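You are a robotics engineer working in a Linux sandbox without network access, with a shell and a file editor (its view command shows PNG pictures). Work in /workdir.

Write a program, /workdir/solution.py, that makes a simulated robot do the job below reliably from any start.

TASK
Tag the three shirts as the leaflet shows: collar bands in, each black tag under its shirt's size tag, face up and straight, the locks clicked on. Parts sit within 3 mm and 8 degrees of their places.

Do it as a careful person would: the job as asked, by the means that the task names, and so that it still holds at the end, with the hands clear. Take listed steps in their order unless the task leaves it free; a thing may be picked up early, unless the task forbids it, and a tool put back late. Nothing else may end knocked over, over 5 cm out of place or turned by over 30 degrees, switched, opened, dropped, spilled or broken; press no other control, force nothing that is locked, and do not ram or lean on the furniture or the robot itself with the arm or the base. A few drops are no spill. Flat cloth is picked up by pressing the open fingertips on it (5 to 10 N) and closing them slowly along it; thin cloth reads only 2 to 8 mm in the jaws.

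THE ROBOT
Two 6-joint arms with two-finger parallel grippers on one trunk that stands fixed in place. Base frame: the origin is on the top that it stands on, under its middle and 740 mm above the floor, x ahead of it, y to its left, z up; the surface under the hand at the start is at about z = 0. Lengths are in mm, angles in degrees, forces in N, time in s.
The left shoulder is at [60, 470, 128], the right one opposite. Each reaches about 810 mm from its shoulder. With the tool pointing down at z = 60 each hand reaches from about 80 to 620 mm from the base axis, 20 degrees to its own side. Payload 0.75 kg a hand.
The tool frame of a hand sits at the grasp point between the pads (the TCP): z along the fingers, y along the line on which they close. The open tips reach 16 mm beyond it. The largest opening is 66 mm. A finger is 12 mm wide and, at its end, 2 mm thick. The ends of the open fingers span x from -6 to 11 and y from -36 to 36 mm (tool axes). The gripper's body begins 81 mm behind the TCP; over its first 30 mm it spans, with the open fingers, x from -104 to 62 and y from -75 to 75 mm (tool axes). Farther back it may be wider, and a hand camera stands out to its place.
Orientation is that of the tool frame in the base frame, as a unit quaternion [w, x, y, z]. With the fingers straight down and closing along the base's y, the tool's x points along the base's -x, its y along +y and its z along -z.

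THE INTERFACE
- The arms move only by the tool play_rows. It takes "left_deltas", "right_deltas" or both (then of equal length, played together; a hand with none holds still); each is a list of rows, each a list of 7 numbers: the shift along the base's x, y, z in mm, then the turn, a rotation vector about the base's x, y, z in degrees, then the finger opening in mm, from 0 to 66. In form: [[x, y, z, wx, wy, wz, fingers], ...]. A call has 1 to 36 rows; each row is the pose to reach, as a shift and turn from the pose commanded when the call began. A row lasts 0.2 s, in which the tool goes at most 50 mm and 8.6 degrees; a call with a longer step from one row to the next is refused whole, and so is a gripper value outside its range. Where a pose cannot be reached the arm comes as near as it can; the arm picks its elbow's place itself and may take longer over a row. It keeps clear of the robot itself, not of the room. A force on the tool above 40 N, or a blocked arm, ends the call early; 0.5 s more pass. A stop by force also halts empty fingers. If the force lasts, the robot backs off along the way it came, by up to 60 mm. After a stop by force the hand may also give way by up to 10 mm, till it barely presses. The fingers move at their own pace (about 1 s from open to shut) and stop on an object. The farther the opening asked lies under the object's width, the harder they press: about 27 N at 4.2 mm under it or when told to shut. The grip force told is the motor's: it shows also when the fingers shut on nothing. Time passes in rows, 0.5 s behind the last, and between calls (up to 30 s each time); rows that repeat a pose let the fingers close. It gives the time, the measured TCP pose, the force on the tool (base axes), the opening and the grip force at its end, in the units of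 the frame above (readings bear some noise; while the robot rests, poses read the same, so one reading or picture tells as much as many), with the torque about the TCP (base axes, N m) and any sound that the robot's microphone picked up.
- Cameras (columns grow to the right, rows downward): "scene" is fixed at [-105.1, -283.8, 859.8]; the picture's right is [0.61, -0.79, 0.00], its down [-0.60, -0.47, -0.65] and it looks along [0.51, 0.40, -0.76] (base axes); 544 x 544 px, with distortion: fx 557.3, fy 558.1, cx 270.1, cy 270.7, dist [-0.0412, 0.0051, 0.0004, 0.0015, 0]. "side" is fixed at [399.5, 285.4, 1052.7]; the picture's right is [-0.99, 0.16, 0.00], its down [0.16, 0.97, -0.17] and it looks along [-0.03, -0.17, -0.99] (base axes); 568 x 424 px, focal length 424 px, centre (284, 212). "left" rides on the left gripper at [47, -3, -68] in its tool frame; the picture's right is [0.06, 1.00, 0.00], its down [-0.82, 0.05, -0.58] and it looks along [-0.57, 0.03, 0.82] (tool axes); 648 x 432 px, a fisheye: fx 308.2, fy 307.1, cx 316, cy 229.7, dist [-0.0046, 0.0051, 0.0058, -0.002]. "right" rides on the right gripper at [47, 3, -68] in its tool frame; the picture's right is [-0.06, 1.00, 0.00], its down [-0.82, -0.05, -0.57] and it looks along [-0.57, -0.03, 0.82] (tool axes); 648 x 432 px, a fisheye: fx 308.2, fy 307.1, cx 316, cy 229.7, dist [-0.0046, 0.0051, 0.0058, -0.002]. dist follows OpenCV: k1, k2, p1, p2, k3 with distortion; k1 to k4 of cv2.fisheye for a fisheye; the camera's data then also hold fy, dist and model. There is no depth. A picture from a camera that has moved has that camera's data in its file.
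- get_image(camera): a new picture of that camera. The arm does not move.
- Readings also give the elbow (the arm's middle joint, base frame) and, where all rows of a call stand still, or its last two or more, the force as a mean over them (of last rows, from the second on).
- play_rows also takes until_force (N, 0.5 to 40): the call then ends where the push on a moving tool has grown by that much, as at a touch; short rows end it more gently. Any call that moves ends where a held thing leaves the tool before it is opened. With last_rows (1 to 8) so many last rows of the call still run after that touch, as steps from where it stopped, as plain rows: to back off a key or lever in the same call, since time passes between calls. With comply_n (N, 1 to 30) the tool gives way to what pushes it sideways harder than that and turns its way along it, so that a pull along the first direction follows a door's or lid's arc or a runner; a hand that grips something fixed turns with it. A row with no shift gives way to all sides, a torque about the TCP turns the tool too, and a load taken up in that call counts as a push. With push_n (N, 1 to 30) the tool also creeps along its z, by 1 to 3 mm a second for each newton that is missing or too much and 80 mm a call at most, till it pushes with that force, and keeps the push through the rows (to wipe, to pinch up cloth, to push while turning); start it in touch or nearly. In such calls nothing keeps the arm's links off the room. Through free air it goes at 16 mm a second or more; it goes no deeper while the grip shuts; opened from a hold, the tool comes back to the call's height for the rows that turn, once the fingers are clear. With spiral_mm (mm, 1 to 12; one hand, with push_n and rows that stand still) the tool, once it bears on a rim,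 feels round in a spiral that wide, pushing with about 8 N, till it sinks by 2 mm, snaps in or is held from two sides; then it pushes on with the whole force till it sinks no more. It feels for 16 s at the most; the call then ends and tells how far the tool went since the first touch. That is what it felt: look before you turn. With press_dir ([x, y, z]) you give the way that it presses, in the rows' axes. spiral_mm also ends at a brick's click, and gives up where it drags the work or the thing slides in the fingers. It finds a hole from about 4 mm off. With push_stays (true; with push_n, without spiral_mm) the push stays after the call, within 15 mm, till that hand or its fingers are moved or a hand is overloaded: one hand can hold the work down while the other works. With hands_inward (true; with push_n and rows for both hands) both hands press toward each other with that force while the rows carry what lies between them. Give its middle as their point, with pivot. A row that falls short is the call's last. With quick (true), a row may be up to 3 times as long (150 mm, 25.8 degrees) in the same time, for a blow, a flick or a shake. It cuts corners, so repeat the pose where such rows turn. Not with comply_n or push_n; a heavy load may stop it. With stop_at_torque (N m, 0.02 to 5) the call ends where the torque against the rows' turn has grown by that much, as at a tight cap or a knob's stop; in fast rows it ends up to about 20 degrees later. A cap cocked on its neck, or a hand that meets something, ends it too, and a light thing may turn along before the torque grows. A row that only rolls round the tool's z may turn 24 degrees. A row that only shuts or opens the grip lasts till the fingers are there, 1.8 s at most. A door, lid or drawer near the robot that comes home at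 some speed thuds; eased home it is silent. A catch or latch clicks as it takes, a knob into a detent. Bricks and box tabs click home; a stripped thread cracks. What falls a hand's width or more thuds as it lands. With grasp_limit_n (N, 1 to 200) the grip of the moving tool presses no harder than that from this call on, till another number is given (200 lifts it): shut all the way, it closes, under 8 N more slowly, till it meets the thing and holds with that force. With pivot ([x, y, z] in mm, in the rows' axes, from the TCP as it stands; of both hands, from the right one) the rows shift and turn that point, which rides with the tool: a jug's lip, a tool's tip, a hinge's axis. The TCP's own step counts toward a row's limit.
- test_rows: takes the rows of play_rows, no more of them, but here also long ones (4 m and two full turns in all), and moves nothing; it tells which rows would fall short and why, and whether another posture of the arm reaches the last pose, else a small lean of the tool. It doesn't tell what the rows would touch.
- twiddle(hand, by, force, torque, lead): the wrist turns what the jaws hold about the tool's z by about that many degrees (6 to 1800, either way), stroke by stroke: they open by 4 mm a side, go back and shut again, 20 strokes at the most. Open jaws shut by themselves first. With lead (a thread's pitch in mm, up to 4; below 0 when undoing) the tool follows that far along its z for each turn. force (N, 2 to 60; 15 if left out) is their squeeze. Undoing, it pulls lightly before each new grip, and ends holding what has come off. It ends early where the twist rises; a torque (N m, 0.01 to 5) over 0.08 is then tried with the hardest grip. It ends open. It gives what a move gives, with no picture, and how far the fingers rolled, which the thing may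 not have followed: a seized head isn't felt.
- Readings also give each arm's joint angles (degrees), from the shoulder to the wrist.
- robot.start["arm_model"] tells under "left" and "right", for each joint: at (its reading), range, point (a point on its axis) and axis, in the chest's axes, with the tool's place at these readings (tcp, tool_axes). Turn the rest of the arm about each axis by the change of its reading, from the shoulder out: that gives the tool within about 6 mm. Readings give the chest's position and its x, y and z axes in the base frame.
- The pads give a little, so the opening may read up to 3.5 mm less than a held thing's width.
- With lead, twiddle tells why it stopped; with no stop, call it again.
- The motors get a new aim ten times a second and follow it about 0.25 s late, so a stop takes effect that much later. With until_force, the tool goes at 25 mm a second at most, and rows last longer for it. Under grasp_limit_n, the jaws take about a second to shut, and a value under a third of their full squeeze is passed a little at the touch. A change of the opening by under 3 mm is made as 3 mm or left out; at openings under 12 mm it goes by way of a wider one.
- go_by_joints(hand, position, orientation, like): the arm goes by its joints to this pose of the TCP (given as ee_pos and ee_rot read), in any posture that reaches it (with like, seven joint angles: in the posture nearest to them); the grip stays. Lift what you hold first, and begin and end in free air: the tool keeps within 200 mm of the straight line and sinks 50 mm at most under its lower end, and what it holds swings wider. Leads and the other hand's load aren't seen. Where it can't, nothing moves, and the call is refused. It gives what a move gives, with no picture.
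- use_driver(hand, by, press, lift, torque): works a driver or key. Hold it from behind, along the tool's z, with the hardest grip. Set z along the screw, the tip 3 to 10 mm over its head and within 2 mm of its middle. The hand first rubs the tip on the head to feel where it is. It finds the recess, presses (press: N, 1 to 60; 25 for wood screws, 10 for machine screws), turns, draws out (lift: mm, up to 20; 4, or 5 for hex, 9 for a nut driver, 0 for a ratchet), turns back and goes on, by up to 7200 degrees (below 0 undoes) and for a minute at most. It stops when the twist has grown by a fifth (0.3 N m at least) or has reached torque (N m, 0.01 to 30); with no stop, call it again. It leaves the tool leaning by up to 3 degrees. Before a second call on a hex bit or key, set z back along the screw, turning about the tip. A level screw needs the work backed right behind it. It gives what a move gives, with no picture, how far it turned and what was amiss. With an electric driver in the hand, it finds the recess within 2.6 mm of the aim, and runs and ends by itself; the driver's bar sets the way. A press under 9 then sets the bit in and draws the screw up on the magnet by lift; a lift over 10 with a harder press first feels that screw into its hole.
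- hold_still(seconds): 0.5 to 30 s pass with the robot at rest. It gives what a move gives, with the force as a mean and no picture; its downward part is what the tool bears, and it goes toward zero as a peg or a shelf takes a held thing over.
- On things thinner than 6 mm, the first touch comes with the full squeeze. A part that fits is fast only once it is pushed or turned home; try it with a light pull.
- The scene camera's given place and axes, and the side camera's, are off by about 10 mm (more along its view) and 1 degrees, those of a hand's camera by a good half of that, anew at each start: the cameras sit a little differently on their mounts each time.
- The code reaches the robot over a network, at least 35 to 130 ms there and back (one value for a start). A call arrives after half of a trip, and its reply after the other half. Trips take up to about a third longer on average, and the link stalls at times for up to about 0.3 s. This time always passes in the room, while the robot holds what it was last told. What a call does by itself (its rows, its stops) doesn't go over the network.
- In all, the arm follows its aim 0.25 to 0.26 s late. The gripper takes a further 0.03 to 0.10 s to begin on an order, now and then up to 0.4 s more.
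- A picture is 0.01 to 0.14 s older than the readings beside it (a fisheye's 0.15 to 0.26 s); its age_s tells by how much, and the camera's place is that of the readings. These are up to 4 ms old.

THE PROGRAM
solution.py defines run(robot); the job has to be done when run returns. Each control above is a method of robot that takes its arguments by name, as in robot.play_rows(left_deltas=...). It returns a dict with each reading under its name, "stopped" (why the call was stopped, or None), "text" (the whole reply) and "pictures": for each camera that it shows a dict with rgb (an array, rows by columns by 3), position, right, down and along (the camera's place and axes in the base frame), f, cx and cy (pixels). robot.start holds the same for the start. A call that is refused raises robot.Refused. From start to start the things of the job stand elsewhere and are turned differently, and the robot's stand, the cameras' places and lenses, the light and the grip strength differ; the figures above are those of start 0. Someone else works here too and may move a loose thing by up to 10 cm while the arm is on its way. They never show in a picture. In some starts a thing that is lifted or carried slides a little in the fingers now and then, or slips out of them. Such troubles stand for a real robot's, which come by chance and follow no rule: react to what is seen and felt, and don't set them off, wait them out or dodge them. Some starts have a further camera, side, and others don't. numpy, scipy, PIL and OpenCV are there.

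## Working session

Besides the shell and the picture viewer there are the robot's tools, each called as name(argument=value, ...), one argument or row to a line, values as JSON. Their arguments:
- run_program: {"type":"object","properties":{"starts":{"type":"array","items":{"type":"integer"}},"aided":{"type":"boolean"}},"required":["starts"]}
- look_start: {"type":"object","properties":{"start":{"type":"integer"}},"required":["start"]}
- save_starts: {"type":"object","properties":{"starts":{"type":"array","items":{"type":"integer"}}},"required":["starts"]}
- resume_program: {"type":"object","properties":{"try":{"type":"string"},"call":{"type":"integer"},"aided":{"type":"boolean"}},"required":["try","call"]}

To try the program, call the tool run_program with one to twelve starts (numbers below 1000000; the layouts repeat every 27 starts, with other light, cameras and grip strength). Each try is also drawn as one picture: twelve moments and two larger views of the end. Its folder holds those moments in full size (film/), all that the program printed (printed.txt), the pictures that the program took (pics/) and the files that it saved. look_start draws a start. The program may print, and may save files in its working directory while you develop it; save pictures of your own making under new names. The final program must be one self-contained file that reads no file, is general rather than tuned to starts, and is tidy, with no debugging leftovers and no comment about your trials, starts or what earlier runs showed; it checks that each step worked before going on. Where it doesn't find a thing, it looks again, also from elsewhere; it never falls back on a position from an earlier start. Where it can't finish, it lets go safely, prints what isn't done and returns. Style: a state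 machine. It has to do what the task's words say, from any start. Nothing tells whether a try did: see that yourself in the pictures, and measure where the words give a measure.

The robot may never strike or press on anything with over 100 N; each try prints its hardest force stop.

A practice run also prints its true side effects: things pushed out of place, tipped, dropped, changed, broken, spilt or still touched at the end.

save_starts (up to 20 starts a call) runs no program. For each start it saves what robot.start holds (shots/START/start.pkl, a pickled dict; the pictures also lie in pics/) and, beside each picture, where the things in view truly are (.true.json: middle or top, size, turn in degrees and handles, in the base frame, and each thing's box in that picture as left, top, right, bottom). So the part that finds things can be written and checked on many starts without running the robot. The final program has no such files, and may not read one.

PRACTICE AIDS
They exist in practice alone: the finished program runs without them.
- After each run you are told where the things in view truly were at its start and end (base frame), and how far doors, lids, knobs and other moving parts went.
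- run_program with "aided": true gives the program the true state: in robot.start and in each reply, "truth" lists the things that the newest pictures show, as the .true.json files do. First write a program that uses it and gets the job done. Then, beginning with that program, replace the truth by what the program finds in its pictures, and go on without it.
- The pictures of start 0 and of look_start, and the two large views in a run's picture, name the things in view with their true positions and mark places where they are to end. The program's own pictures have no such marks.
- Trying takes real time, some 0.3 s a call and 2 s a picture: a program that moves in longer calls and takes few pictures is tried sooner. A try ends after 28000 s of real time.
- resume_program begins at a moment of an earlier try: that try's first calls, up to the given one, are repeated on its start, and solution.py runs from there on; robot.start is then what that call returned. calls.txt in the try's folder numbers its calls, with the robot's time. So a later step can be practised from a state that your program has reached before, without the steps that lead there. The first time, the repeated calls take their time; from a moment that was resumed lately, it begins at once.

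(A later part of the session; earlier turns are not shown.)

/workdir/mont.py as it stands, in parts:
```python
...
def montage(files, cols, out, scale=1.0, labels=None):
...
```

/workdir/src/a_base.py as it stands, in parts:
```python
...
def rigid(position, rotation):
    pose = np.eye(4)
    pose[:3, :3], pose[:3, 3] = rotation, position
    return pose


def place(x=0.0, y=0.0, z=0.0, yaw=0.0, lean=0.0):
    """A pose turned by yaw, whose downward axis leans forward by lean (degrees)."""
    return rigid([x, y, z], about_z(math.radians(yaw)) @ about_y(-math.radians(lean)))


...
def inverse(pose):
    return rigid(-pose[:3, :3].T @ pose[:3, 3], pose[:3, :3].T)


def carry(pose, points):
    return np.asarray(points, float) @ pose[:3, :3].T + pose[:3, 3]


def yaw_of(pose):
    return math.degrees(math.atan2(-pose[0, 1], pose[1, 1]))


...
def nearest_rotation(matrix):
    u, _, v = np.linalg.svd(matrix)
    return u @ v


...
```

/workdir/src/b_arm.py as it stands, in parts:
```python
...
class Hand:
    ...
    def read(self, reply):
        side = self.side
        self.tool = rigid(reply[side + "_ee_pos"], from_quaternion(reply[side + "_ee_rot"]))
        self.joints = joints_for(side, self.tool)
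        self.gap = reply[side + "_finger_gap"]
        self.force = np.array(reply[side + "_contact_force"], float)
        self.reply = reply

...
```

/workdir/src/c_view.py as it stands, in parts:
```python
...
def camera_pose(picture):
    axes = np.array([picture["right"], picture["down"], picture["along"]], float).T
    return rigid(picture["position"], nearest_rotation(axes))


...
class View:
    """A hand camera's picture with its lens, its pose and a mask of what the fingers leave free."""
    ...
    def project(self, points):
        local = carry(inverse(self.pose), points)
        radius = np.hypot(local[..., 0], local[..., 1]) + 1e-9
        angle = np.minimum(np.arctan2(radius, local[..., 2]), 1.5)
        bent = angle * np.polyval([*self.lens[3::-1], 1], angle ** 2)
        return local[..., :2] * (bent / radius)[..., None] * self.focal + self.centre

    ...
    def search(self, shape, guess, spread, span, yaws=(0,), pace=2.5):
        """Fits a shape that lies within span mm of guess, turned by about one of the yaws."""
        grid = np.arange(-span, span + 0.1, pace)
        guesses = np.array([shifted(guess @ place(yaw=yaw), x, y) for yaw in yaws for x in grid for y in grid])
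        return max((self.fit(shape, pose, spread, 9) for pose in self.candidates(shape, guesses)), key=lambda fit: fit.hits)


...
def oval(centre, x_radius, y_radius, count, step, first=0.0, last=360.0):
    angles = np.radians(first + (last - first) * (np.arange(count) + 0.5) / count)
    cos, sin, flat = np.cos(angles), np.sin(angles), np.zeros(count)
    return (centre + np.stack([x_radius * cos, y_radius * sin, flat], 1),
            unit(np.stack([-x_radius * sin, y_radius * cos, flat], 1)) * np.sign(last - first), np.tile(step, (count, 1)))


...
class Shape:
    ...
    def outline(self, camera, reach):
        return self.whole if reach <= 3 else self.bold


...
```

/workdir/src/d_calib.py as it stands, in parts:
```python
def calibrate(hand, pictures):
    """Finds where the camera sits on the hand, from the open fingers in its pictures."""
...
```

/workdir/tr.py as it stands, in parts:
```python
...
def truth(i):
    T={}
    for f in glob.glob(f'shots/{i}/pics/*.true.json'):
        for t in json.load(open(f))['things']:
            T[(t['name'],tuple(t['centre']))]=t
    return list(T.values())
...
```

```bash
cd /workdir && cat src/c_view.py && cat src/d_calib.py && cat tr.py mont.py lib0.py
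```

```text
# ---------------------------------------------------------------- pictures

def camera_pose(picture):
    axes = np.array([picture["right"], picture["down"], picture["along"]], float).T
    return rigid(picture["position"], nearest_rotation(axes))


def sample(image, pixels):
    pixels = pixels.astype(np.float32)
    return cv2.remap(image, pixels[..., 0], pixels[..., 1], cv2.INTER_LINEAR, borderMode=cv2.BORDER_CONSTANT)


class View:
    """A hand camera's picture with its lens, its pose and a mask of what the fingers leave free."""

    def __init__(self, picture, pose, hand=None, gap=OPEN):
        self.image = np.asarray(picture["rgb"], np.float32)
        self.pose, self.hand = pose, hand
        self.focal = np.array([picture["f"], picture.get("fy", picture["f"])], float)
        self.centre = np.array([picture["cx"], picture["cy"]], float)
        self.lens = np.array(picture["dist"], float)
        rows, columns = np.indices(self.image.shape[:2])
        self.free = (np.hypot(columns - self.centre[0], rows - self.centre[1]) < 322).astype(np.float32)
        if hand is not None:
            for side in (1, -1):
                self.hide(carry(hand, finger_hull(gap, side)))

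    def project(self, points):
        local = carry(inverse(self.pose), points)
        radius = np.hypot(local[..., 0], local[..., 1]) + 1e-9
        angle = np.minimum(np.arctan2(radius, local[..., 2]), 1.5)
        bent = angle * np.polyval([*self.lens[3::-1], 1], angle ** 2)
        return local[..., :2] * (bent / radius)[..., None] * self.focal + self.centre

    def hide(self, points, rim=5):
        """Masks the convex hull of these points."""
        hull = cv2.convexHull(np.round(self.project(points)).astype(np.int32))
        cv2.fillConvexPoly(self.free, hull, 0)
        cv2.polylines(self.free, [hull], True, 0, rim)

    def normals(self, points, tangents):
        """Pixels of outline points, and the directions across the outline, to its right."""
        pixels = self.project(points)
        along = unit(self.project(points + 0.2 * tangents) - pixels)
        return pixels, np.stack([-along[..., 1], along[..., 0]], -1)

    def edges(self, pixels, normals, steps, reach):
        """Seeks an edge within reach of each pixel: a given colour step or, for none, the end of the inner colour.

        Returns the offsets along the normals, the edges' contrast, and which pixels were in sight.
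        """
        offsets = np.arange(-reach - 4, reach + 4.01, 0.5)
        across = pixels[:, None] + offsets[None, :, None] * normals[:, None]
        along = np.stack([-normals[:, 1], normals[:, 0]], 1)[:, None]
        profile = sum(sample(self.image, across + k * along) for k in (-1.2, 0, 1.2)) / 3
        free = sample(self.free, across) > 0.99
        free, offsets = free[:, 5:-11] & free[:, 11:-5], offsets[8:-8]
        in_sight = free[:, len(offsets) // 2]
        change = profile[:, 10:-6] - profile[:, 6:-10]
        contrast = np.einsum("nsc,nc->ns", change, unit(steps))
        merit = contrast.copy()
        border = ~steps.any(axis=1) & in_sight
        if border.any():
            inner = np.median(profile[border, :4].reshape(-1, 3), axis=0)
            strange = np.linalg.norm(profile[border] - inner, axis=2) / (0.25 * np.linalg.norm(inner) + 8)
            contrast[border] = np.linalg.norm(change[border], axis=2)
            merit[border] = np.sqrt(contrast[border]) / (1 + ((strange[:, 1:-15] + strange[:, 3:-13]) / 2) ** 4)
        contrast, merit = contrast * free, merit * free * (1 - 0.3 * (offsets / reach) ** 2)
        each, best = np.arange(len(pixels)), np.clip(merit.argmax(1), 1, len(offsets) - 2)
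        for _ in range(2):
            climb = (contrast[each, best + 1] > contrast[each, best]).astype(int)
            best = np.clip(best + climb - (contrast[each, best - 1] > contrast[each, best]), 1, len(offsets) - 2)
        low, peak, high = (contrast[each, best + k] for k in (-1, 0, 1))
        found = in_sight & free[each, best - 1] & free[each, best + 1] & (peak >= low) & (peak >= high)
        between = np.clip(0.5 * (low - high) / np.minimum(low - 2 * peak + high, -1e-6), -1, 1)
        return offsets[best] + 0.5 * between, peak * found, in_sight

    def fit(self, shape, guess, spread, reach=10):
        """The pose near guess at which the shape's outline lies on the picture's edges.

        spread: how far guess may be off, about and along its own axes (degrees, mm).
        """
        stiffness = 1 / np.r_[np.radians(spread[:3]), spread[3:]] ** 2
        pose = guess
        for reach in [r for r in (20, 16, 12, 9, 6, 4, 3) if r <= reach] + [2.5, 2.5]:
            points, tangents, steps = shape.outline(inverse(pose) @ self.pose, reach)
            pixels, normals = self.normals(carry(pose, points), tangents @ pose[:3, :3].T)
            offsets, contrast, in_sight = self.edges(pixels, normals, steps, reach)
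            seen = pixels + offsets[:, None] * normals
            for round_ in range(4):
                pixels = self.project(carry(pose, points))
                errors = ((seen - pixels) * normals).sum(1)
                slopes = np.stack([((self.project(carry(pose, points + 0.01 * axis)) - pixels) * normals).sum(1) * 100
                                   for axis in np.eye(3)], 1)
                slopes = np.hstack([np.cross(points, slopes), slopes])
                weights = (contrast > 4) * np.minimum(contrast / 15, 1) / (1 + (errors / max(0.6, reach / (2 + round_))) ** 2) ** 2
                drift = inverse(guess) @ pose
                normal = slopes.T @ (slopes * weights[:, None]) + np.diag(stiffness)
                change = np.linalg.solve(normal, slopes.T @ (weights * errors)
                                         - stiffness * np.r_[turn_vector(drift[:3, :3]), drift[:3, 3]])
                pose = pose @ rigid(change[3:], turn(change[:3]))
        return Fit(pose, (contrast > 4) & (np.abs(errors) < 1), in_sight, np.sqrt(np.diag(np.linalg.inv(normal))))

    def candidates(self, shape, guesses, count=4):
        """The few of many guessed poses at which the shape's outline meets the most edges."""
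        points, tangents, steps = shape.outline(inverse(guesses[len(guesses) // 2]) @ self.pose, 20)
        soft = cv2.GaussianBlur(self.image, (0, 0), 1.5)
        scores = []
        for batch in np.array_split(guesses, math.ceil(len(guesses) / 1000)):
            turned = batch[:, :3, :3].transpose(0, 2, 1)
            pixels, normals = self.normals(points @ turned + batch[:, None, :3, 3], tangents @ turned)
            outer, inner = sample(soft, pixels + 3 * normals), sample(soft, pixels - 3 * normals)
            change = (outer - inner) / (np.linalg.norm(outer + inner, axis=2, keepdims=True) + 40)
            merit = np.where(steps.any(axis=1), (change * unit(steps)).sum(2), np.linalg.norm(change, axis=2))
            free = sample(self.free, pixels + 4 * normals) * sample(self.free, pixels - 4 * normals)
            scores.append((np.clip(merit, -0.1, 0.1) * free).sum(1))
        chosen = []
        for pose in guesses[np.argsort(-np.concatenate(scores))[:400]]:
            if len(chosen) < count and all(np.abs(carry(pose, points) - carry(other, points)).max() > 6 for other in chosen):
                chosen.append(pose)
        return chosen

    def search(self, shape, guess, spread, span, yaws=(0,), pace=2.5):
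        """Fits a shape that lies within span mm of guess, turned by about one of the yaws."""
        grid = np.arange(-span, span + 0.1, pace)
        guesses = np.array([shifted(guess @ place(yaw=yaw), x, y) for yaw in yaws for x in grid for y in grid])
        return max((self.fit(shape, pose, spread, 9) for pose in self.candidates(shape, guesses)), key=lambda fit: fit.hits)


class Fit:
    """A fitted pose, how many outline points met an edge, their share of those in sight, and its doubt."""

    def __init__(self, pose, hit, in_sight, doubt):
        self.pose, self.hit, self.in_sight = pose, hit, in_sight
        self.hits, self.share = int(hit.sum()), hit.sum() / max(in_sight.sum(), 1)
        self.tilt_doubt, self.doubt = math.degrees(max(doubt[:2])), max(doubt[3:])


# ---------------------------------------------------------------- what the things look like

BORDER, LIGHTER, DARKER = np.zeros(3), np.ones(3), -np.ones(3)


def line(start, end, count, step, trim=1.2):
    """Outline points along a line; step is the colour on its right less that on its left, seen from above."""
    start, end = np.array(start, float), np.array(end, float)
    along = unit(end - start)
    return np.linspace(start + trim * along, end - trim * along, count), np.tile(along, (count, 1)), np.tile(step, (count, 1))


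def oval(centre, x_radius, y_radius, count, step, first=0.0, last=360.0):
    angles = np.radians(first + (last - first) * (np.arange(count) + 0.5) / count)
    cos, sin, flat = np.cos(angles), np.sin(angles), np.zeros(count)
    return (centre + np.stack([x_radius * cos, y_radius * sin, flat], 1),
            unit(np.stack([-x_radius * sin, y_radius * cos, flat], 1)) * np.sign(last - first), np.tile(step, (count, 1)))


def join(parts):
    return tuple(np.vstack(column).astype(float) for column in zip(*parts))


def box(x0, x1, y0, y1, z, x_count, y_count, step, trim=1.5):
    corners = [(x0, y0, z), (x1, y0, z), (x1, y1, z), (x0, y1, z), (x0, y0, z)]
    return join(line(a, b, count, step, trim) for a, b, count in zip(corners, corners[1:], (x_count, y_count) * 2))


class Shape:
    """A thing's outline: bold edges, and fine ones that count only in a narrow search."""

    def __init__(self, bold, fine=()):
        self.bold, self.whole = join(bold), join([*bold, *fine])

    def outline(self, camera, reach):
        return self.whole if reach <= 3 else self.bold


def finger_hull(gap, side):
    """Points around one finger, in the hand's frame."""
    corners = [(-5, 0, 0), (5, 0, 0), (-5, 2.3, 0), (5, 2.3, 0), (13, 2.3, 22), (22.3, 4.6, 46), (34, 7.5, 76),
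               (-9.6, 13.5, 26), (-14, 25, 50), (-20, 45, 70), (20, 60, 70), (-20, 25, 70)]
    return np.array([(x, side * (gap / 2 + y), z) for x, y, z in corners])


def finger_shape(gap):
    parts = []
    for side in (1, -1):
        outer = [(-9.66, 13.45, 26), (-4.54, 2.0, 0)]
        inner = [(-5, 0, 0), (5, 0, 0), (22.35, 4.64, 46)]
        for start, end, count in ((*outer, 16), (*inner[:2], 8), (*inner[1:], 24)):
            ends = [(x, side * (gap / 2 + y), z) for x, y, z in (start, end)]
            parts.append(line(*ends[::side], count, LIGHTER, 1.5))
    return Shape(parts)


CLOTH = {6: (110, 125, 155), 4: (110, 175, 215), 8: (160, 190, 170)}
TRIM = {6: (20, 20, 50), 4: (50, 110, 160), 8: (15, 50, 35)}
SIZE_COLOUR = {6: (205, 55, 50), 4: (230, 185, 35), 8: (55, 150, 75)}
KRAFT, INK = np.array([190.0, 155.0, 105.0]), np.array([115.0, 50.0, 45.0])
SHIRT_TOP, PIN_HEIGHT, SHIRT_PITCH = 22.5, 16.5, 210.0
TAG_WIDTH, TAG_HEAD, TAG_LENGTH = 55.0, 8.0, {"black": 90.0, 8: 82.0, 6: 78.0, 4: 74.0}


def shirt_shape(size):
    """Origin at the foot of the pin, x toward the collar."""
    cloth = np.array(CLOTH[size], float)
    trim = cloth - TRIM[size]
    y = np.linspace(16, 55, 20)
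    x, slope = np.polyval(FLAP, y), np.polyval(np.polyder(FLAP), y)
    flaps = [(np.stack([x, side * y, -0.9 - 0.7 * ((y - 16) / 40) ** 2], 1),
              -unit(np.stack([side * slope, np.ones(20), np.zeros(20)], 1)), np.tile(trim, (20, 1))) for side in (1, -1)]
    return Shape([oval((-45.05, 57.45, -0.1), 15.8, 15.8, 32, cloth - SIZE_COLOUR[size]),
                  box(-73.45, -48.15, -93.0, -28.1, -1.0, 6, 14, cloth - (15, 15, 25)),
                  line((-125, -12.63, 0), (-12, -12.63, 0), 24, trim), line((-12, 12.63, 0), (-125, 12.63, 0), 24, trim),
                  box(55.3, 64.65, -6.13, 6.13, 0.3, 3, 4, DARKER), *flaps])


FLAP = np.polyfit(np.array([17, 27, 38, 48, 56]) * 0.987, (np.array([-4, 4.13, 16.44, 31.22, 46.8]) - 1.2) * 0.987, 3)


def tag_shape(kind):
    """Origin at the hole, in the printed face, x toward the near end."""
    half, head, foot, corner = TAG_WIDTH / 2, TAG_HEAD, TAG_HEAD - TAG_LENGTH[kind], 5.5
    stripe = 0 if kind == "black" else 14
    parts = [line((foot + corner + stripe, -half, 0), (head - corner, -half, 0), 20, BORDER),
             line((head, corner - half, 0), (head, half - corner, 0), 12, BORDER),
             line((head - corner, half, 0), (foot + corner + stripe, half, 0), 20, BORDER),
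             line((foot, half - corner, 0), (foot, corner - half, 0), 12, BORDER)]
    for x, y, first in ((head - corner, corner - half, -90), (head - corner, half - corner, 0),
                        (foot + corner, half - corner, 90), (foot + corner, corner - half, 180)):
        parts.append(oval((x, y, 0), corner, corner, 2, BORDER, first, first + 90))
    if stripe:
        parts.append(box(foot + 5, foot + 19, -half, half, 0, 0, 12, KRAFT - SIZE_COLOUR[kind], 3))
    return Shape(parts, [oval((0, 0, 0), 2.15, 2.15, 10, BORDER, 360, 0)])


SHIRTS = {size: shirt_shape(size) for size in CLOTH}
TAGS = {kind: tag_shape(kind) for kind in TAG_LENGTH}


def calibrate(hand, pictures):
    """Finds where the camera sits on the hand, from the open fingers in its pictures."""
    brightest = dict(pictures[0], rgb=np.max([picture["rgb"] for picture in pictures], axis=0))
    view, fingers = View(brightest, hand.mount), finger_shape(OPEN)
    grid = np.arange(-21, 21.1, 1.5)
    guesses = np.array([shifted(np.eye(4), x, y, z) for x in grid[2:-2] for y in grid[4:-4] for z in grid])
    fit = max((view.fit(fingers, guess, (0.35, 0.35, 0.35, 10, 10, 10), 9) for guess in view.candidates(fingers, guesses)),
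              key=lambda fit: fit.hits)
    return fit
import json,glob,pickle
def truth(i):
    T={}
    for f in glob.glob(f'shots/{i}/pics/*.true.json'):
        for t in json.load(open(f))['things']:
            T[(t['name'],tuple(t['centre']))]=t
    return list(T.values())
def start(i): return pickle.load(open(f'shots/{i}/start.pkl','rb'))
import sys, cv2, numpy as np
def montage(files, cols, out, scale=1.0, labels=None):
    ims=[]
    for i,f in enumerate(files):
        im=cv2.imread(f) if isinstance(f,str) else f
        if im is None: im=np.zeros((100,100,3),np.uint8)
        if scale!=1: im=cv2.resize(im,None,fx=scale,fy=scale,interpolation=cv2.INTER_CUBIC if scale>1 else cv2.INTER_AREA)
        im=im.copy()
        if labels: cv2.putText(im,str(labels[i]),(4,18),0,0.6,(0,0,255),2)
        ims.append(im)
    h=max(i.shape[0] for i in ims); w=max(i.shape[1] for i in ims)
    rows=(len(ims)+cols-1)//cols
    M=np.zeros((rows*h,cols*w,3),np.uint8)
    for k,i in enumerate(ims):
        M[k//cols*h:k//cols*h+i.shape[0],k%cols*w:k%cols*w+i.shape[1]]=i
    cv2.imwrite(out,M)
import math, pickle, time
import numpy as np, cv2
from scipy.spatial.transform import Rotation as Rot
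DOWN=np.diag([-1.,1.,-1.])
def rot(v): return Rot.from_rotvec(np.radians(np.asarray(v,float))).as_matrix()
def rv(R): return np.degrees(Rot.from_matrix(R).as_rotvec())
def q2R(q): return Rot.from_quat([q[1],q[2],q[3],q[0]]).as_matrix()
def ori(yaw=0,pitch=0,roll=0):
    # pitch>0: fingers point forward (+x)
    return rot([0,0,yaw])@rot([0,-pitch,0])@rot([roll,0,0])@DOWN
LOG=[]
class Arm:
    def __init__(s,robot,name):
        s.robot=robot; s.name=name; s.take(robot.start); s.cp=s.p.copy(); s.cR=s.R.copy(); s.grip=66
        LOG.append(dict(kind='start',r=robot.start))
    def take(s,r):
        n=s.name; s.last=r
        s.p=np.array(r[n+'_ee_pos'],float); s.R=q2R(r[n+'_ee_rot']); s.gap=r[n+'_finger_gap']; s.F=np.array(r[n+'_contact_force']); s.gf=r[n+'_grip_force']; s.q=np.array(r[n+'_joint angles'])
    def rows(s,p,R,grip,step=40,turn=8,hold=0):
        d=np.asarray(p,float)-s.cp; w=rv(R@s.cR.T)
        n=max(1,math.ceil(max(np.linalg.norm(d)/step,np.linalg.norm(w)/turn)))
        n=min(n,36-hold)
        return [[*(d*k/n),*(w*k/n),grip] for k in range(1,n+1)]+[[*d,*w,grip]]*hold
    def move(s,p=None,R=None,grip=None,step=40,turn=8,hold=0,tag='',**kw):
        p=s.cp if p is None else np.asarray(p,float); R=s.cR if R is None else R
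        grip=s.grip if grip is None else grip
        rows=[[float(x) for x in r] for r in s.rows(p,R,grip,step,turn,hold)]
        r=s.robot.play_rows(**{s.name+'_deltas':rows},**kw)
        s.take(r); s.grip=grip
        if r['stopped']: s.cp=s.p.copy(); s.cR=s.R.copy(); print('stopped',tag,r['stopped'])
        else: s.cp=p.copy(); s.cR=R.copy()
        LOG.append(dict(kind='move',arm=s.name,tag=tag,cp=p.copy(),cR=R.copy(),p=s.p,R=s.R,q=s.q,r=r,kw=kw))
        return r
    def look(s,tag='',cam=None):
        r=s.robot.get_image(camera=cam or s.name)
        LOG.append(dict(kind='pic',arm=s.name,cam=cam or s.name,tag=tag,p=s.p,R=s.R,q=s.q,gap=s.gap,r=r)); return r
def save():
    pickle.dump(LOG,open('log.pkl','wb'))
def things(robot,name):
    return sorted([t for t in robot.start['truth'] if name in t['name']],key=lambda t:-t['centre'][1])
```

```bash
cd /workdir && cat e3.py && python3 -c "
from tr import *
for t in truth(0): print(t)
" && ls start0/pics && ls runs/007_start0 runs/007_start0/pics | head -60
```

```text
def run(robot):
    L=Arm(robot,'left'); Rr=Arm(robot,'right')
    B=things(robot,'shirt board')[0]; c=np.array(B['centre']); c[2]=0; yaw=B['yaw']+90; RB=rot([0,0,yaw])
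    def at(x,y,z): return c+RB@np.array([x,y,z])
    def xy(t,dx,dy,z): return np.array([t['centre'][0]+dx,t['centre'][1]+dy,z])
    Rr.move([300,-300,250],ori())
    Rr.move([330,-330,130],ori(-20,-20))
    for g in (66,55,30,13,0):
        Rr.move(grip=g,hold=6); Rr.look('gap')
    Rr.move(grip=66,hold=3)
    lk=things(robot,'tag lock')
    for t in lk[1:]:
        for dx,z in((0,90),(0,50)):
            Rr.move(xy(t,dx,0,z),ori(),hold=2); Rr.look('lock')
    Rr.move([300,-300,250],ori())
    L.move([330,470,200],ori(0,-20))
    L.move([330,470,110],ori(0,-20))
    for g in (66,55,30,13,0):
        L.move(grip=g,hold=6); L.look('gap')
    L.move(grip=66,hold=3)
    b=things(robot,'collar band'); b.sort(key=lambda t:t['centre'][0])
    for t in b[1:]:
        for dx,z,yw in((20,130,0),(10,65,0),(0,65,50)):
            L.move(xy(t,dx,0,z),ori(yw),hold=2); L.look('band')
    L.move([400,400,150],ori())
    tags=[t for t in things(robot,'tag') if t['name'].endswith('tag')]
    for t in tags[:4]:
        for dx,dy,z,yw,pt in((0,0,80,0,0),(0,0,50,0,15),(-10,20,55,-60,15)):
            if t['centre'][1]<130 and pt==0: continue
            L.move(xy(t,dx,dy,z),ori(yw,pt),hold=2); L.look('tag')
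    L.move(at(60,210,120),ori())
    for x,y,z,yw,pt in((85,210,75,0,0),(70,230,65,-60,15),(70,190,65,60,15),(70,230,60,-90,35),(60,20,65,-60,15),(85,0,75,0,0)):
        L.move(at(x,y,z),ori(yw+yaw,pt),hold=2); L.look('collar')
    save()
{'name': 'shirt board', 'centre': [294.0, 43.0, 20.0], 'size': [650.0, 250.0, 39.0], 'yaw': -92.0, 'tilt': 0, 'foot_top_z': [0.0, 39.0], 'box': [-36, -89, 592, 195]}
{'name': 'collar band', 'centre': [208.0, 466.0, 10.0], 'size': [67.0, 52.0, 20.0], 'yaw': -82.0, 'tilt': 0, 'foot_top_z': [0.0, 20.0], 'box': [536, -51, 631, 48]}
{'name': 'black hang tag', 'centre': [505.0, 344.0, 14.0], 'size': [55.0, 90.0, 1.0], 'yaw': -91.0, 'tilt': 0, 'foot_top_z': [14.0, 15.0], 'box': [411, 193, 451, 264]}
{'name': 'size six tag', 'centre': [502.0, 98.0, 14.0], 'size': [55.0, 78.0, 1.0], 'yaw': -91.0, 'tilt': 0, 'foot_top_z': [14.0, 15.0], 'box': [197, 183, 244, 250]}
{'name': 'collar band', 'centre': [288.0, 494.0, 10.0], 'size': [67.0, 52.0, 20.0], 'yaw': -81.0, 'tilt': 0, 'foot_top_z': [0.0, 20.0], 'box': [554, 34, 622, 108]}
{'name': 'black hang tag', 'centre': [502.0, 180.0, 14.0], 'size': [55.0, 90.0, 1.0], 'yaw': -91.0, 'tilt': 0, 'foot_top_z': [14.0, 15.0], 'box': [268, 179, 326, 257]}
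{'name': 'size four tag', 'centre': [501.0, -66.0, 14.0], 'size': [55.0, 74.0, 1.0], 'yaw': -91.0, 'tilt': 0, 'foot_top_z': [14.0, 15.0], 'box': [67, 182, 106, 212]}
{'name': 'collar band', 'centre': [481.0, 470.0, 10.0], 'size': [67.0, 52.0, 20.0], 'yaw': -94.0, 'tilt': 0, 'foot_top_z': [0.0, 20.0], 'box': [511, 194, 553, 223]}
{'name': 'black hang tag', 'centre': [498.0, 16.0, 14.0], 'size': [55.0, 90.0, 1.0], 'yaw': -91.0, 'tilt': 0, 'foot_top_z': [14.0, 15.0], 'box': [118, 171, 163, 193]}
{'name': 'size eight tag', 'centre': [503.0, 262.0, 14.0], 'size': [55.0, 82.0, 1.0], 'yaw': -91.0, 'tilt': 0, 'foot_top_z': [14.0, 15.0], 'box': [343, 189, 407, 258]}
{'name': 'tag lock', 'centre': [516.0, -146.0, 12.0], 'size': [13.0, 13.0, 14.0], 'yaw': 89.0, 'tilt': 0, 'foot_top_z': [5.0, 19.0], 'box': [47, 214, 59, 224]}
{'name': 'tag lock', 'centre': [479.0, -187.0, 12.0], 'size': [13.0, 13.0, 14.0], 'yaw': 89.0, 'tilt': 0, 'foot_top_z': [5.0, 19.0], 'box': [19, 190, 32, 204]}
{'name': 'tag lock', 'centre': [514.0, -230.0, 12.0], 'size': [13.0, 13.0, 14.0], 'yaw': 89.0, 'tilt': 0, 'foot_top_z': [5.0, 19.0], 'box': [11, 211, 23, 224]}
{'name': 'tag rack', 'centre': [502.0, 64.0, 7.0], 'size': [640.0, 90.0, 14.0], 'yaw': -91.0, 'tilt': 0, 'foot_top_z': [0.0, 14.0], 'box': [-5, 148, 436, 258]}
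{'name': 'thumb nut', 'centre': [310.0, -425.0, 7.0], 'size': [27.0, 27.0, 14.0], 'yaw': 90.0, 'tilt': 0, 'foot_top_z': [0.0, 14.0]}
{'name': 'eyelet', 'centre': [370.0, -425.0, 8.0], 'size': [16.0, 16.0, 15.0], 'yaw': 90.0, 'tilt': 0, 'foot_top_z': [0.0, 15.0]}
000_left.json
000_left.png
000_right.json
000_right.png
000_scene.json
000_scene.png
000_side.json
000_side.png
runs/007_start0:
calls.txt
film
film.png
log.pkl
pics
printed.txt
solution.py

runs/007_start0/pics:
000_left.json
000_left.png
000_right.json
000_right.png
000_scene.json
000_scene.png
000_side.json
000_side.png
004_right.json
004_right.png
007_right.json
007_right.png
009_right.json
009_right.png
011_right.json
011_right.png
014_right.json
014_right.png
017_right.json
017_right.png
020_right.json
020_right.png
022_right.json
022_right.png
024_right.json
024_right.png
030_left.json
030_left.png
033_left.json
033_left.png
035_left.json
035_left.png
037_left.json
037_left.png
040_left.json
040_left.png
043_left.json
043_left.png
046_left.json
046_left.png
048_left.json
048_left.png
050_left.json
050_left.png
053_left.json
053_left.png
055_left.json
055_left.png
059_left.json
059_left.png
```

View /workdir/start0/pics/000_side.png

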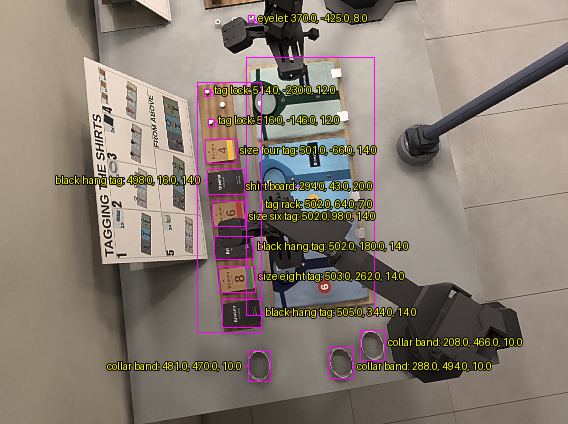

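View /workdir/start0/pics/000_scene.png

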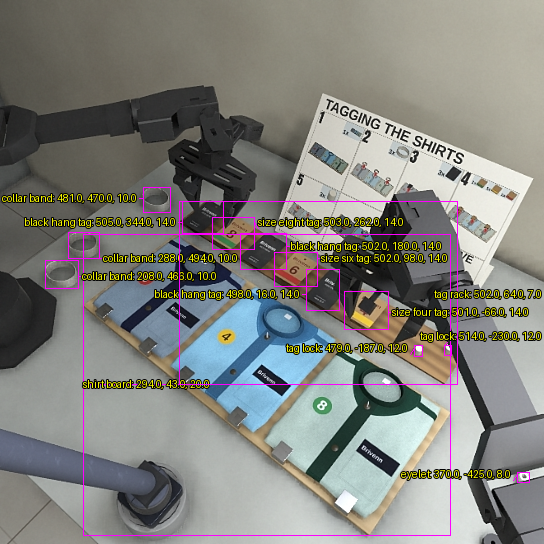

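```bash
cd /workdir && cat > t.py <<'E'
import pickle,cv2,numpy as np
from mont import montage
L=pickle.load(open('runs/007_start0/log.pkl','rb'))
P=[e for e in L if e['kind']=='pic']
for i,e in enumerate(P): print(i,e['tag'],e['cam'],np.round(e['p']),e['gap'])
def im(e): return cv2.rotate(cv2.cvtColor(np.asarray(e['r']['pictures'][e['cam']]['rgb'],np.uint8),cv2.COLOR_RGB2BGR),cv2.ROTATE_180)
c=[e for e in P if e['tag']=='collar']
montage([im(e) for e in c],2,'v/a.png',1.0,list(range(9)))
c=[e for e in P if e['tag']=='band']
montage([im(e) for e in c],2,'v/b.png',1.0,list(range(9)))
E
python3 t.py
```

```text
0 gap right [ 328. -331.  140.] 66.0
1 gap right [ 328. -331.  140.] 55.0
2 gap right [ 328. -331.  140.] 30.0
3 gap right [ 328. -331.  140.] 13.0
4 gap right [ 328. -331.  140.] 0.0
5 lock right [ 476. -191.   92.] 65.5
6 lock right [ 478. -190.   56.] 65.5
7 lock right [ 509. -232.   88.] 65.5
8 lock right [ 511. -231.   55.] 65.5
9 gap left [328. 470. 118.] 66.0
10 gap left [328. 470. 117.] 55.0
11 gap left [328. 470. 116.] 30.0
12 gap left [328. 471. 116.] 13.0
13 gap left [328. 471. 116.] 0.0
14 band left [308. 494. 131.] 66.0
15 band left [298. 494.  75.] 66.0
16 band left [287. 494.  69.] 66.0
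17 band left [497. 473. 133.] 66.0
18 band left [490. 473.  72.] 66.0
19 band left [478. 470.  58.] 66.0
20 tag left [501. 346.  84.] 66.0
21 tag left [501. 346.  40.] 66.0
22 tag left [490. 364.  53.] 66.0
23 tag left [500. 264.  82.] 66.0
24 tag left [498. 265.  38.] 66.0
25 tag left [486. 284.  44.] 66.0
26 tag left [499. 183.  81.] 66.0
27 tag left [499. 184.  34.] 66.0
28 tag left [487. 203.  40.] 66.0
29 tag left [498. 102.  51.] 66.0
30 tag left [489. 120.  35.] 66.0
31 collar left [383. 250.  82.] 66.0
32 collar left [369. 271.  60.] 66.0
33 collar left [369. 234.  69.] 66.0
34 collar left [368. 271.  65.] 66.0
35 collar left [352.  66.  68.] 66.0
36 collar left [377.  42.  76.] 66.0
```

View /workdir/v/a.png

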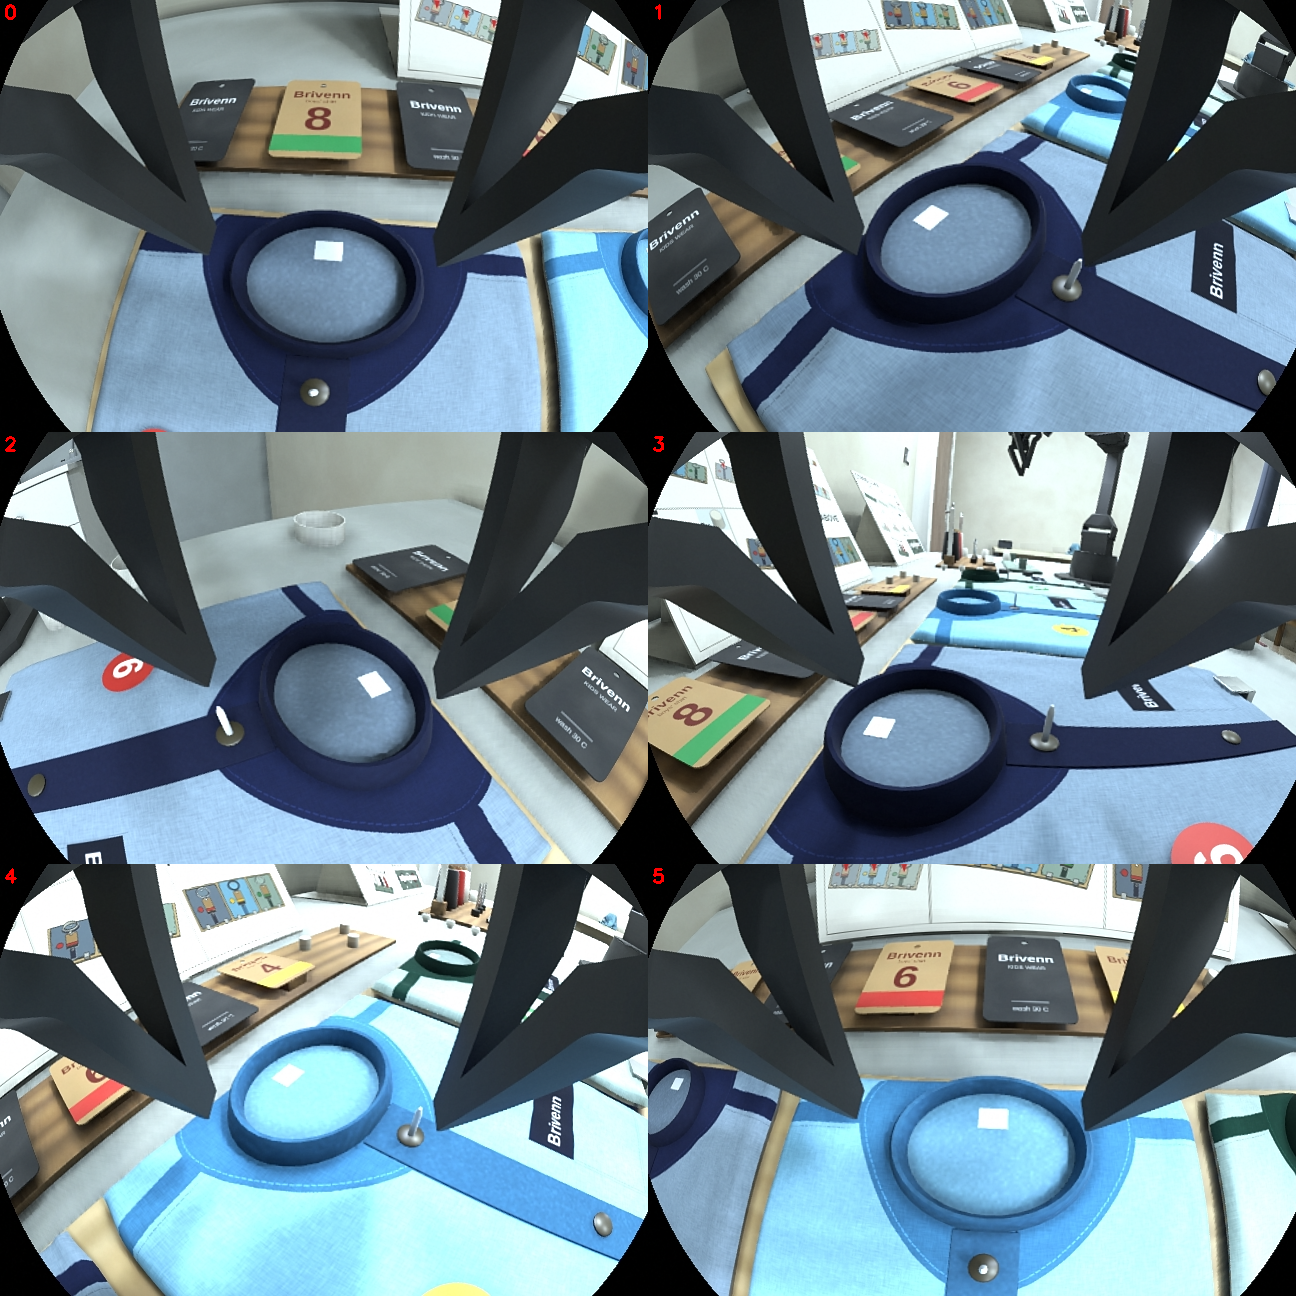

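View /workdir/v/b.png

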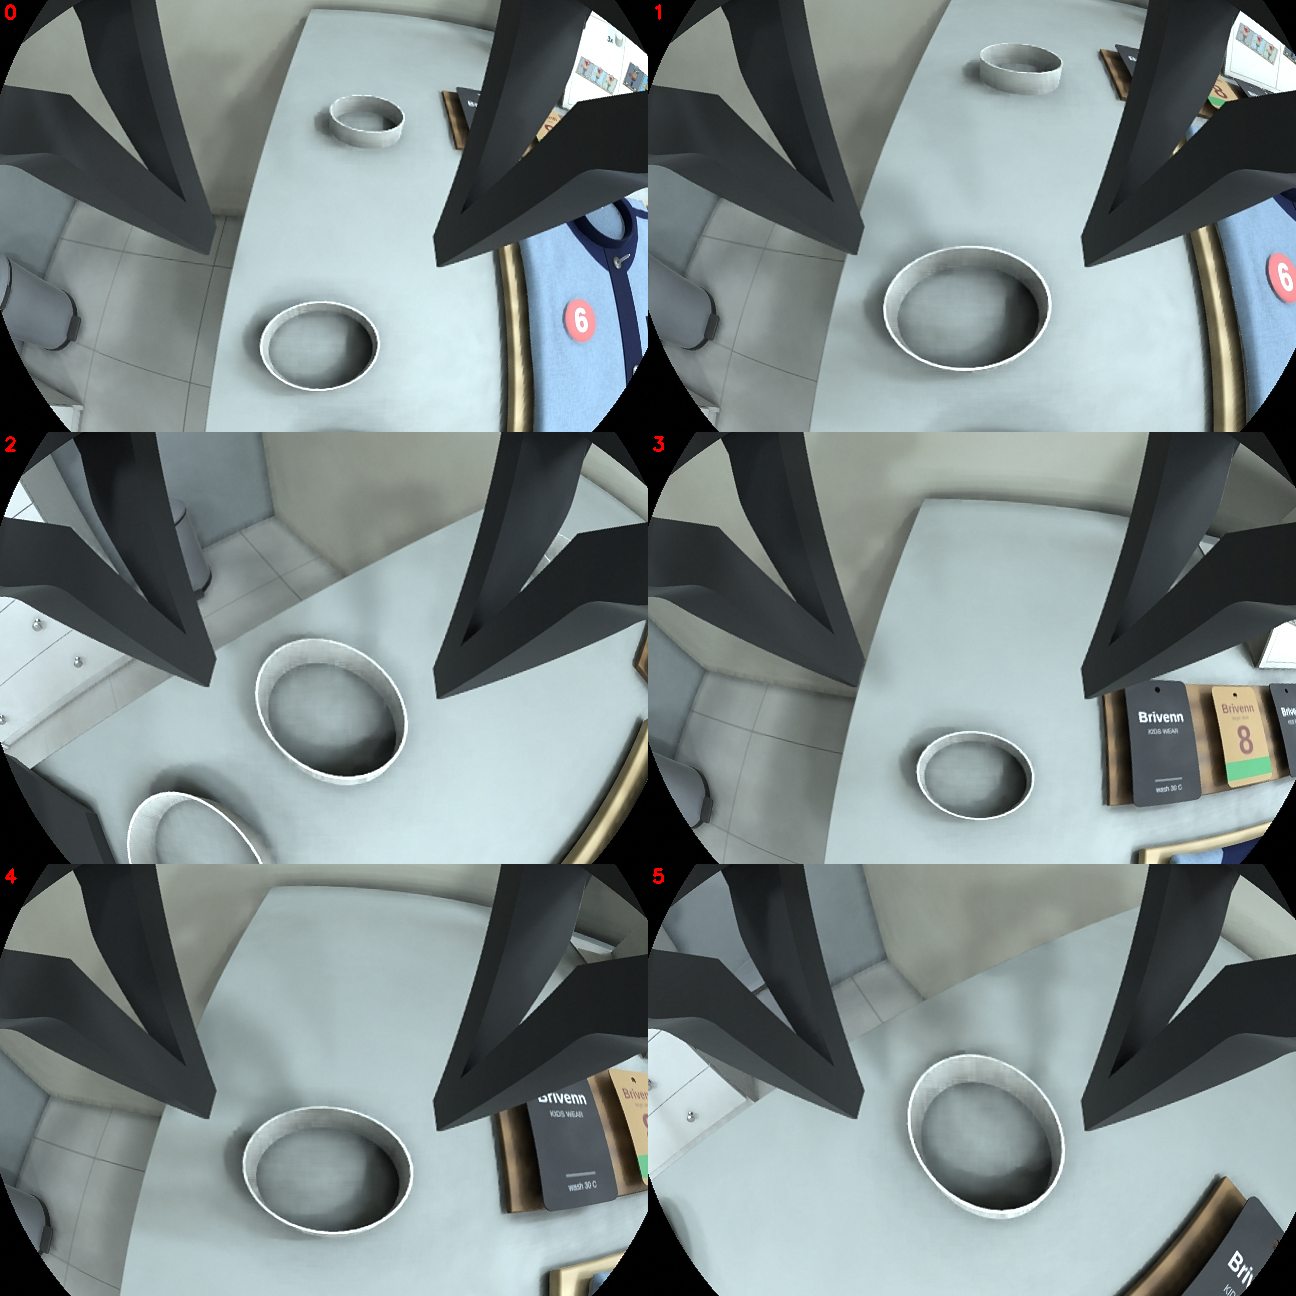

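```bash
cd /workdir && cat > off.py <<'E'
import glob,pickle,sys,time
import numpy as np, cv2
from mont import montage
import tr
for f in sorted(glob.glob('/workdir/src/*.py')): exec(compile(open(f).read(),f,'exec'))
np.set_printoptions(precision=2,suppress=True,linewidth=170)
def old_log(path):
    L=pickle.load(open(path,'rb'))
    return L[0]['r'],[e for e in L if e['kind']=='pic']
def old_tool(e): return rigid(e['p'],nearest_rotation(e['R']))
def bgr(view): return cv2.cvtColor(np.clip(view.image,0,255).astype(np.uint8),cv2.COLOR_RGB2BGR)
def overlay(view,items,scale=2,crop=None,gamma=1.0):
    im=bgr(view)
    if gamma!=1: im=(255*(im/255.)**gamma).astype(np.uint8)
    im=cv2.resize(im,None,fx=scale,fy=scale,interpolation=cv2.INTER_CUBIC)
    for shape,fit in items:
        pose=getattr(fit,'pose',fit)
        pts=shape.outline(inverse(pose)@view.pose,2.5)[0] if hasattr(shape,'outline') else np.asarray(shape,float)
        px=view.project(carry(pose,pts))
        for k,p in enumerate(px):
            c=(0,0,255)
            if hasattr(fit,'hit') and len(fit.hit)==len(px): c=(0,255,0) if fit.hit[k] else ((0,0,255) if fit.in_sight[k] else (255,128,0))
            q=(p+0.5)*scale-0.5
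            cv2.circle(im,(int(q[0]*16),int(q[1]*16)),16,c,-1,cv2.LINE_AA,4)
    if crop is not None:
        c=(view.project(np.asarray(crop[0],float))+0.5)*scale
        im=cv2.getRectSubPix(im,crop[1],(float(c[0]),float(c[1])))
    return cv2.rotate(im,cv2.ROTATE_180)
def show(p): return np.r_[p[:3,3],yaw_of(p),np.degrees(p[0,2]),np.degrees(p[1,2])]
E
cat > t.py <<'E'
from off import *
S,P=old_log('runs/007_start0/log.pkl')
class H: pass
h=H(); 
L=[e for e in P if e['cam']=='left']
e=L[0]; pic=e['r']['pictures']['left']
h.mount=inverse(old_tool(e)@TIP_IN_TOOL)@camera_pose(pic)
f=calibrate(h,[e['r']['pictures']['left'] for e in L if e['gap']>65][:4]); print(show(f.pose),f.hits,f.share)
mount=inverse(f.pose)@h.mount
B=[t for t in S['truth'] if t['name']=='shirt board'][0]
board=place(*B['centre'][:2],SHIRT_TOP,B['yaw']+90)
ims=[]
for e in P:
    if e['tag']!='collar': continue
    hp=old_tool(e)@TIP_IN_TOOL
    v=View(e['r']['pictures']['left'],hp@mount,hp,e['gap'])
    size=6 if e['p'][1]>150 else 4
    g=board@place(38,212 if size==6 else 0,0)
    t=time.time()
    f=v.search(SHIRTS[size],g,(3,3,3,8,8,8),15,(-4,0,4))
    print(show(inverse(g)@f.pose),f.hits,round(f.share,2),round(f.doubt,2),round(f.tilt_doubt,2),round(time.time()-t,2))
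    ims.append(overlay(v,[(SHIRTS[size],f),([(0,0,0),(0,0,16.5)],f.pose),(oval((45,0,0),26.5,34.5,40,LIGHTER)[0],f.pose)],1))
montage(ims,2,'v/a.png')
E
python3 t.py
```

```text
[-4.7   1.79  6.58  0.14  0.02  0.4 ] 96 1.0
[-1.15 -2.46  1.79 -0.64 -0.45  1.77] 44 0.79 1.49 1.91 0.1
[ 0.31  1.25 -0.44 -1.37 -1.13  0.22] 94 0.91 0.32 0.48 0.09
[-0.88 -5.03 -0.26 -2.3  -1.52  0.47] 92 0.83 0.26 0.27 0.09
[ 0.62  3.7  -2.84 -1.04 -1.13 -0.76] 105 0.83 0.19 0.22 0.09
[-3.39 -2.25  0.53 -1.45 -0.8   0.13] 97 0.86 0.23 0.35 0.09
[-4.35 -5.65  1.39 -0.07 -0.34  3.29] 44 0.81 1.45 1.9 0.08
```

View /workdir/v/a.png

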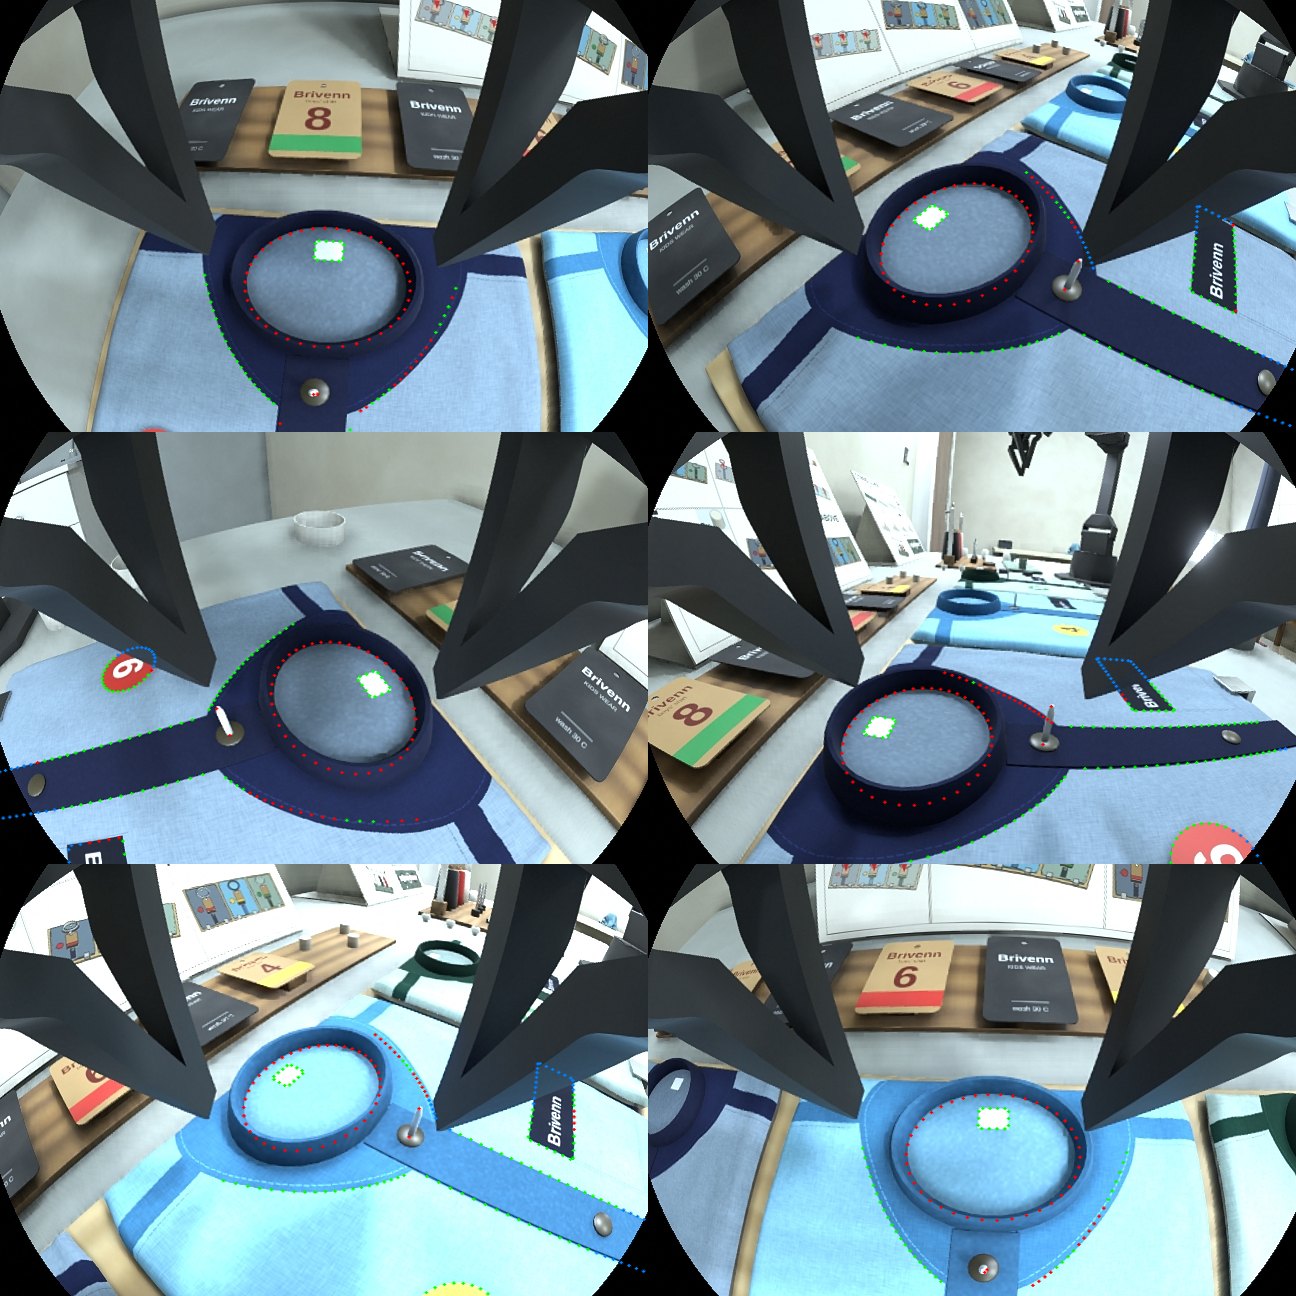

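```bash
cd /workdir && cat > t.py <<'E'
from off import *
S,P=old_log('runs/007_start0/log.pkl')
class H: pass
h=H(); 
L=[e for e in P if e['cam']=='right']
e=L[0]; pic=e['r']['pictures']['right']
h.mount=inverse(old_tool(e)@TIP_IN_TOOL)@camera_pose(pic)
f=calibrate(h,[e['r']['pictures']['right'] for e in L if e['gap']>65][:4]); print(show(f.pose),f.hits,f.share)
mount=inverse(f.pose)@h.mount
lk=sorted([t for t in S['truth'] if t['name']=='tag lock'],key=lambda t:-t['centre'][1])
ims=[];big=[]
for i,e in enumerate([e for e in P if e['tag']=='lock']):
    hp=old_tool(e)@TIP_IN_TOOL
    v=View(e['r']['pictures']['right'],hp@mount,hp,e['gap'])
    c=lk[1+i//2]['centre']
    ims.append(overlay(v,[],6,(c,(600,500))))
    big.append(overlay(v,[],1))
montage(ims+big[:2],2,'v/a.png')
E
python3 t.py
```

```text
[ 0.28 -3.59  6.08  0.35  0.05  0.05] 94 0.9791666666666666
```

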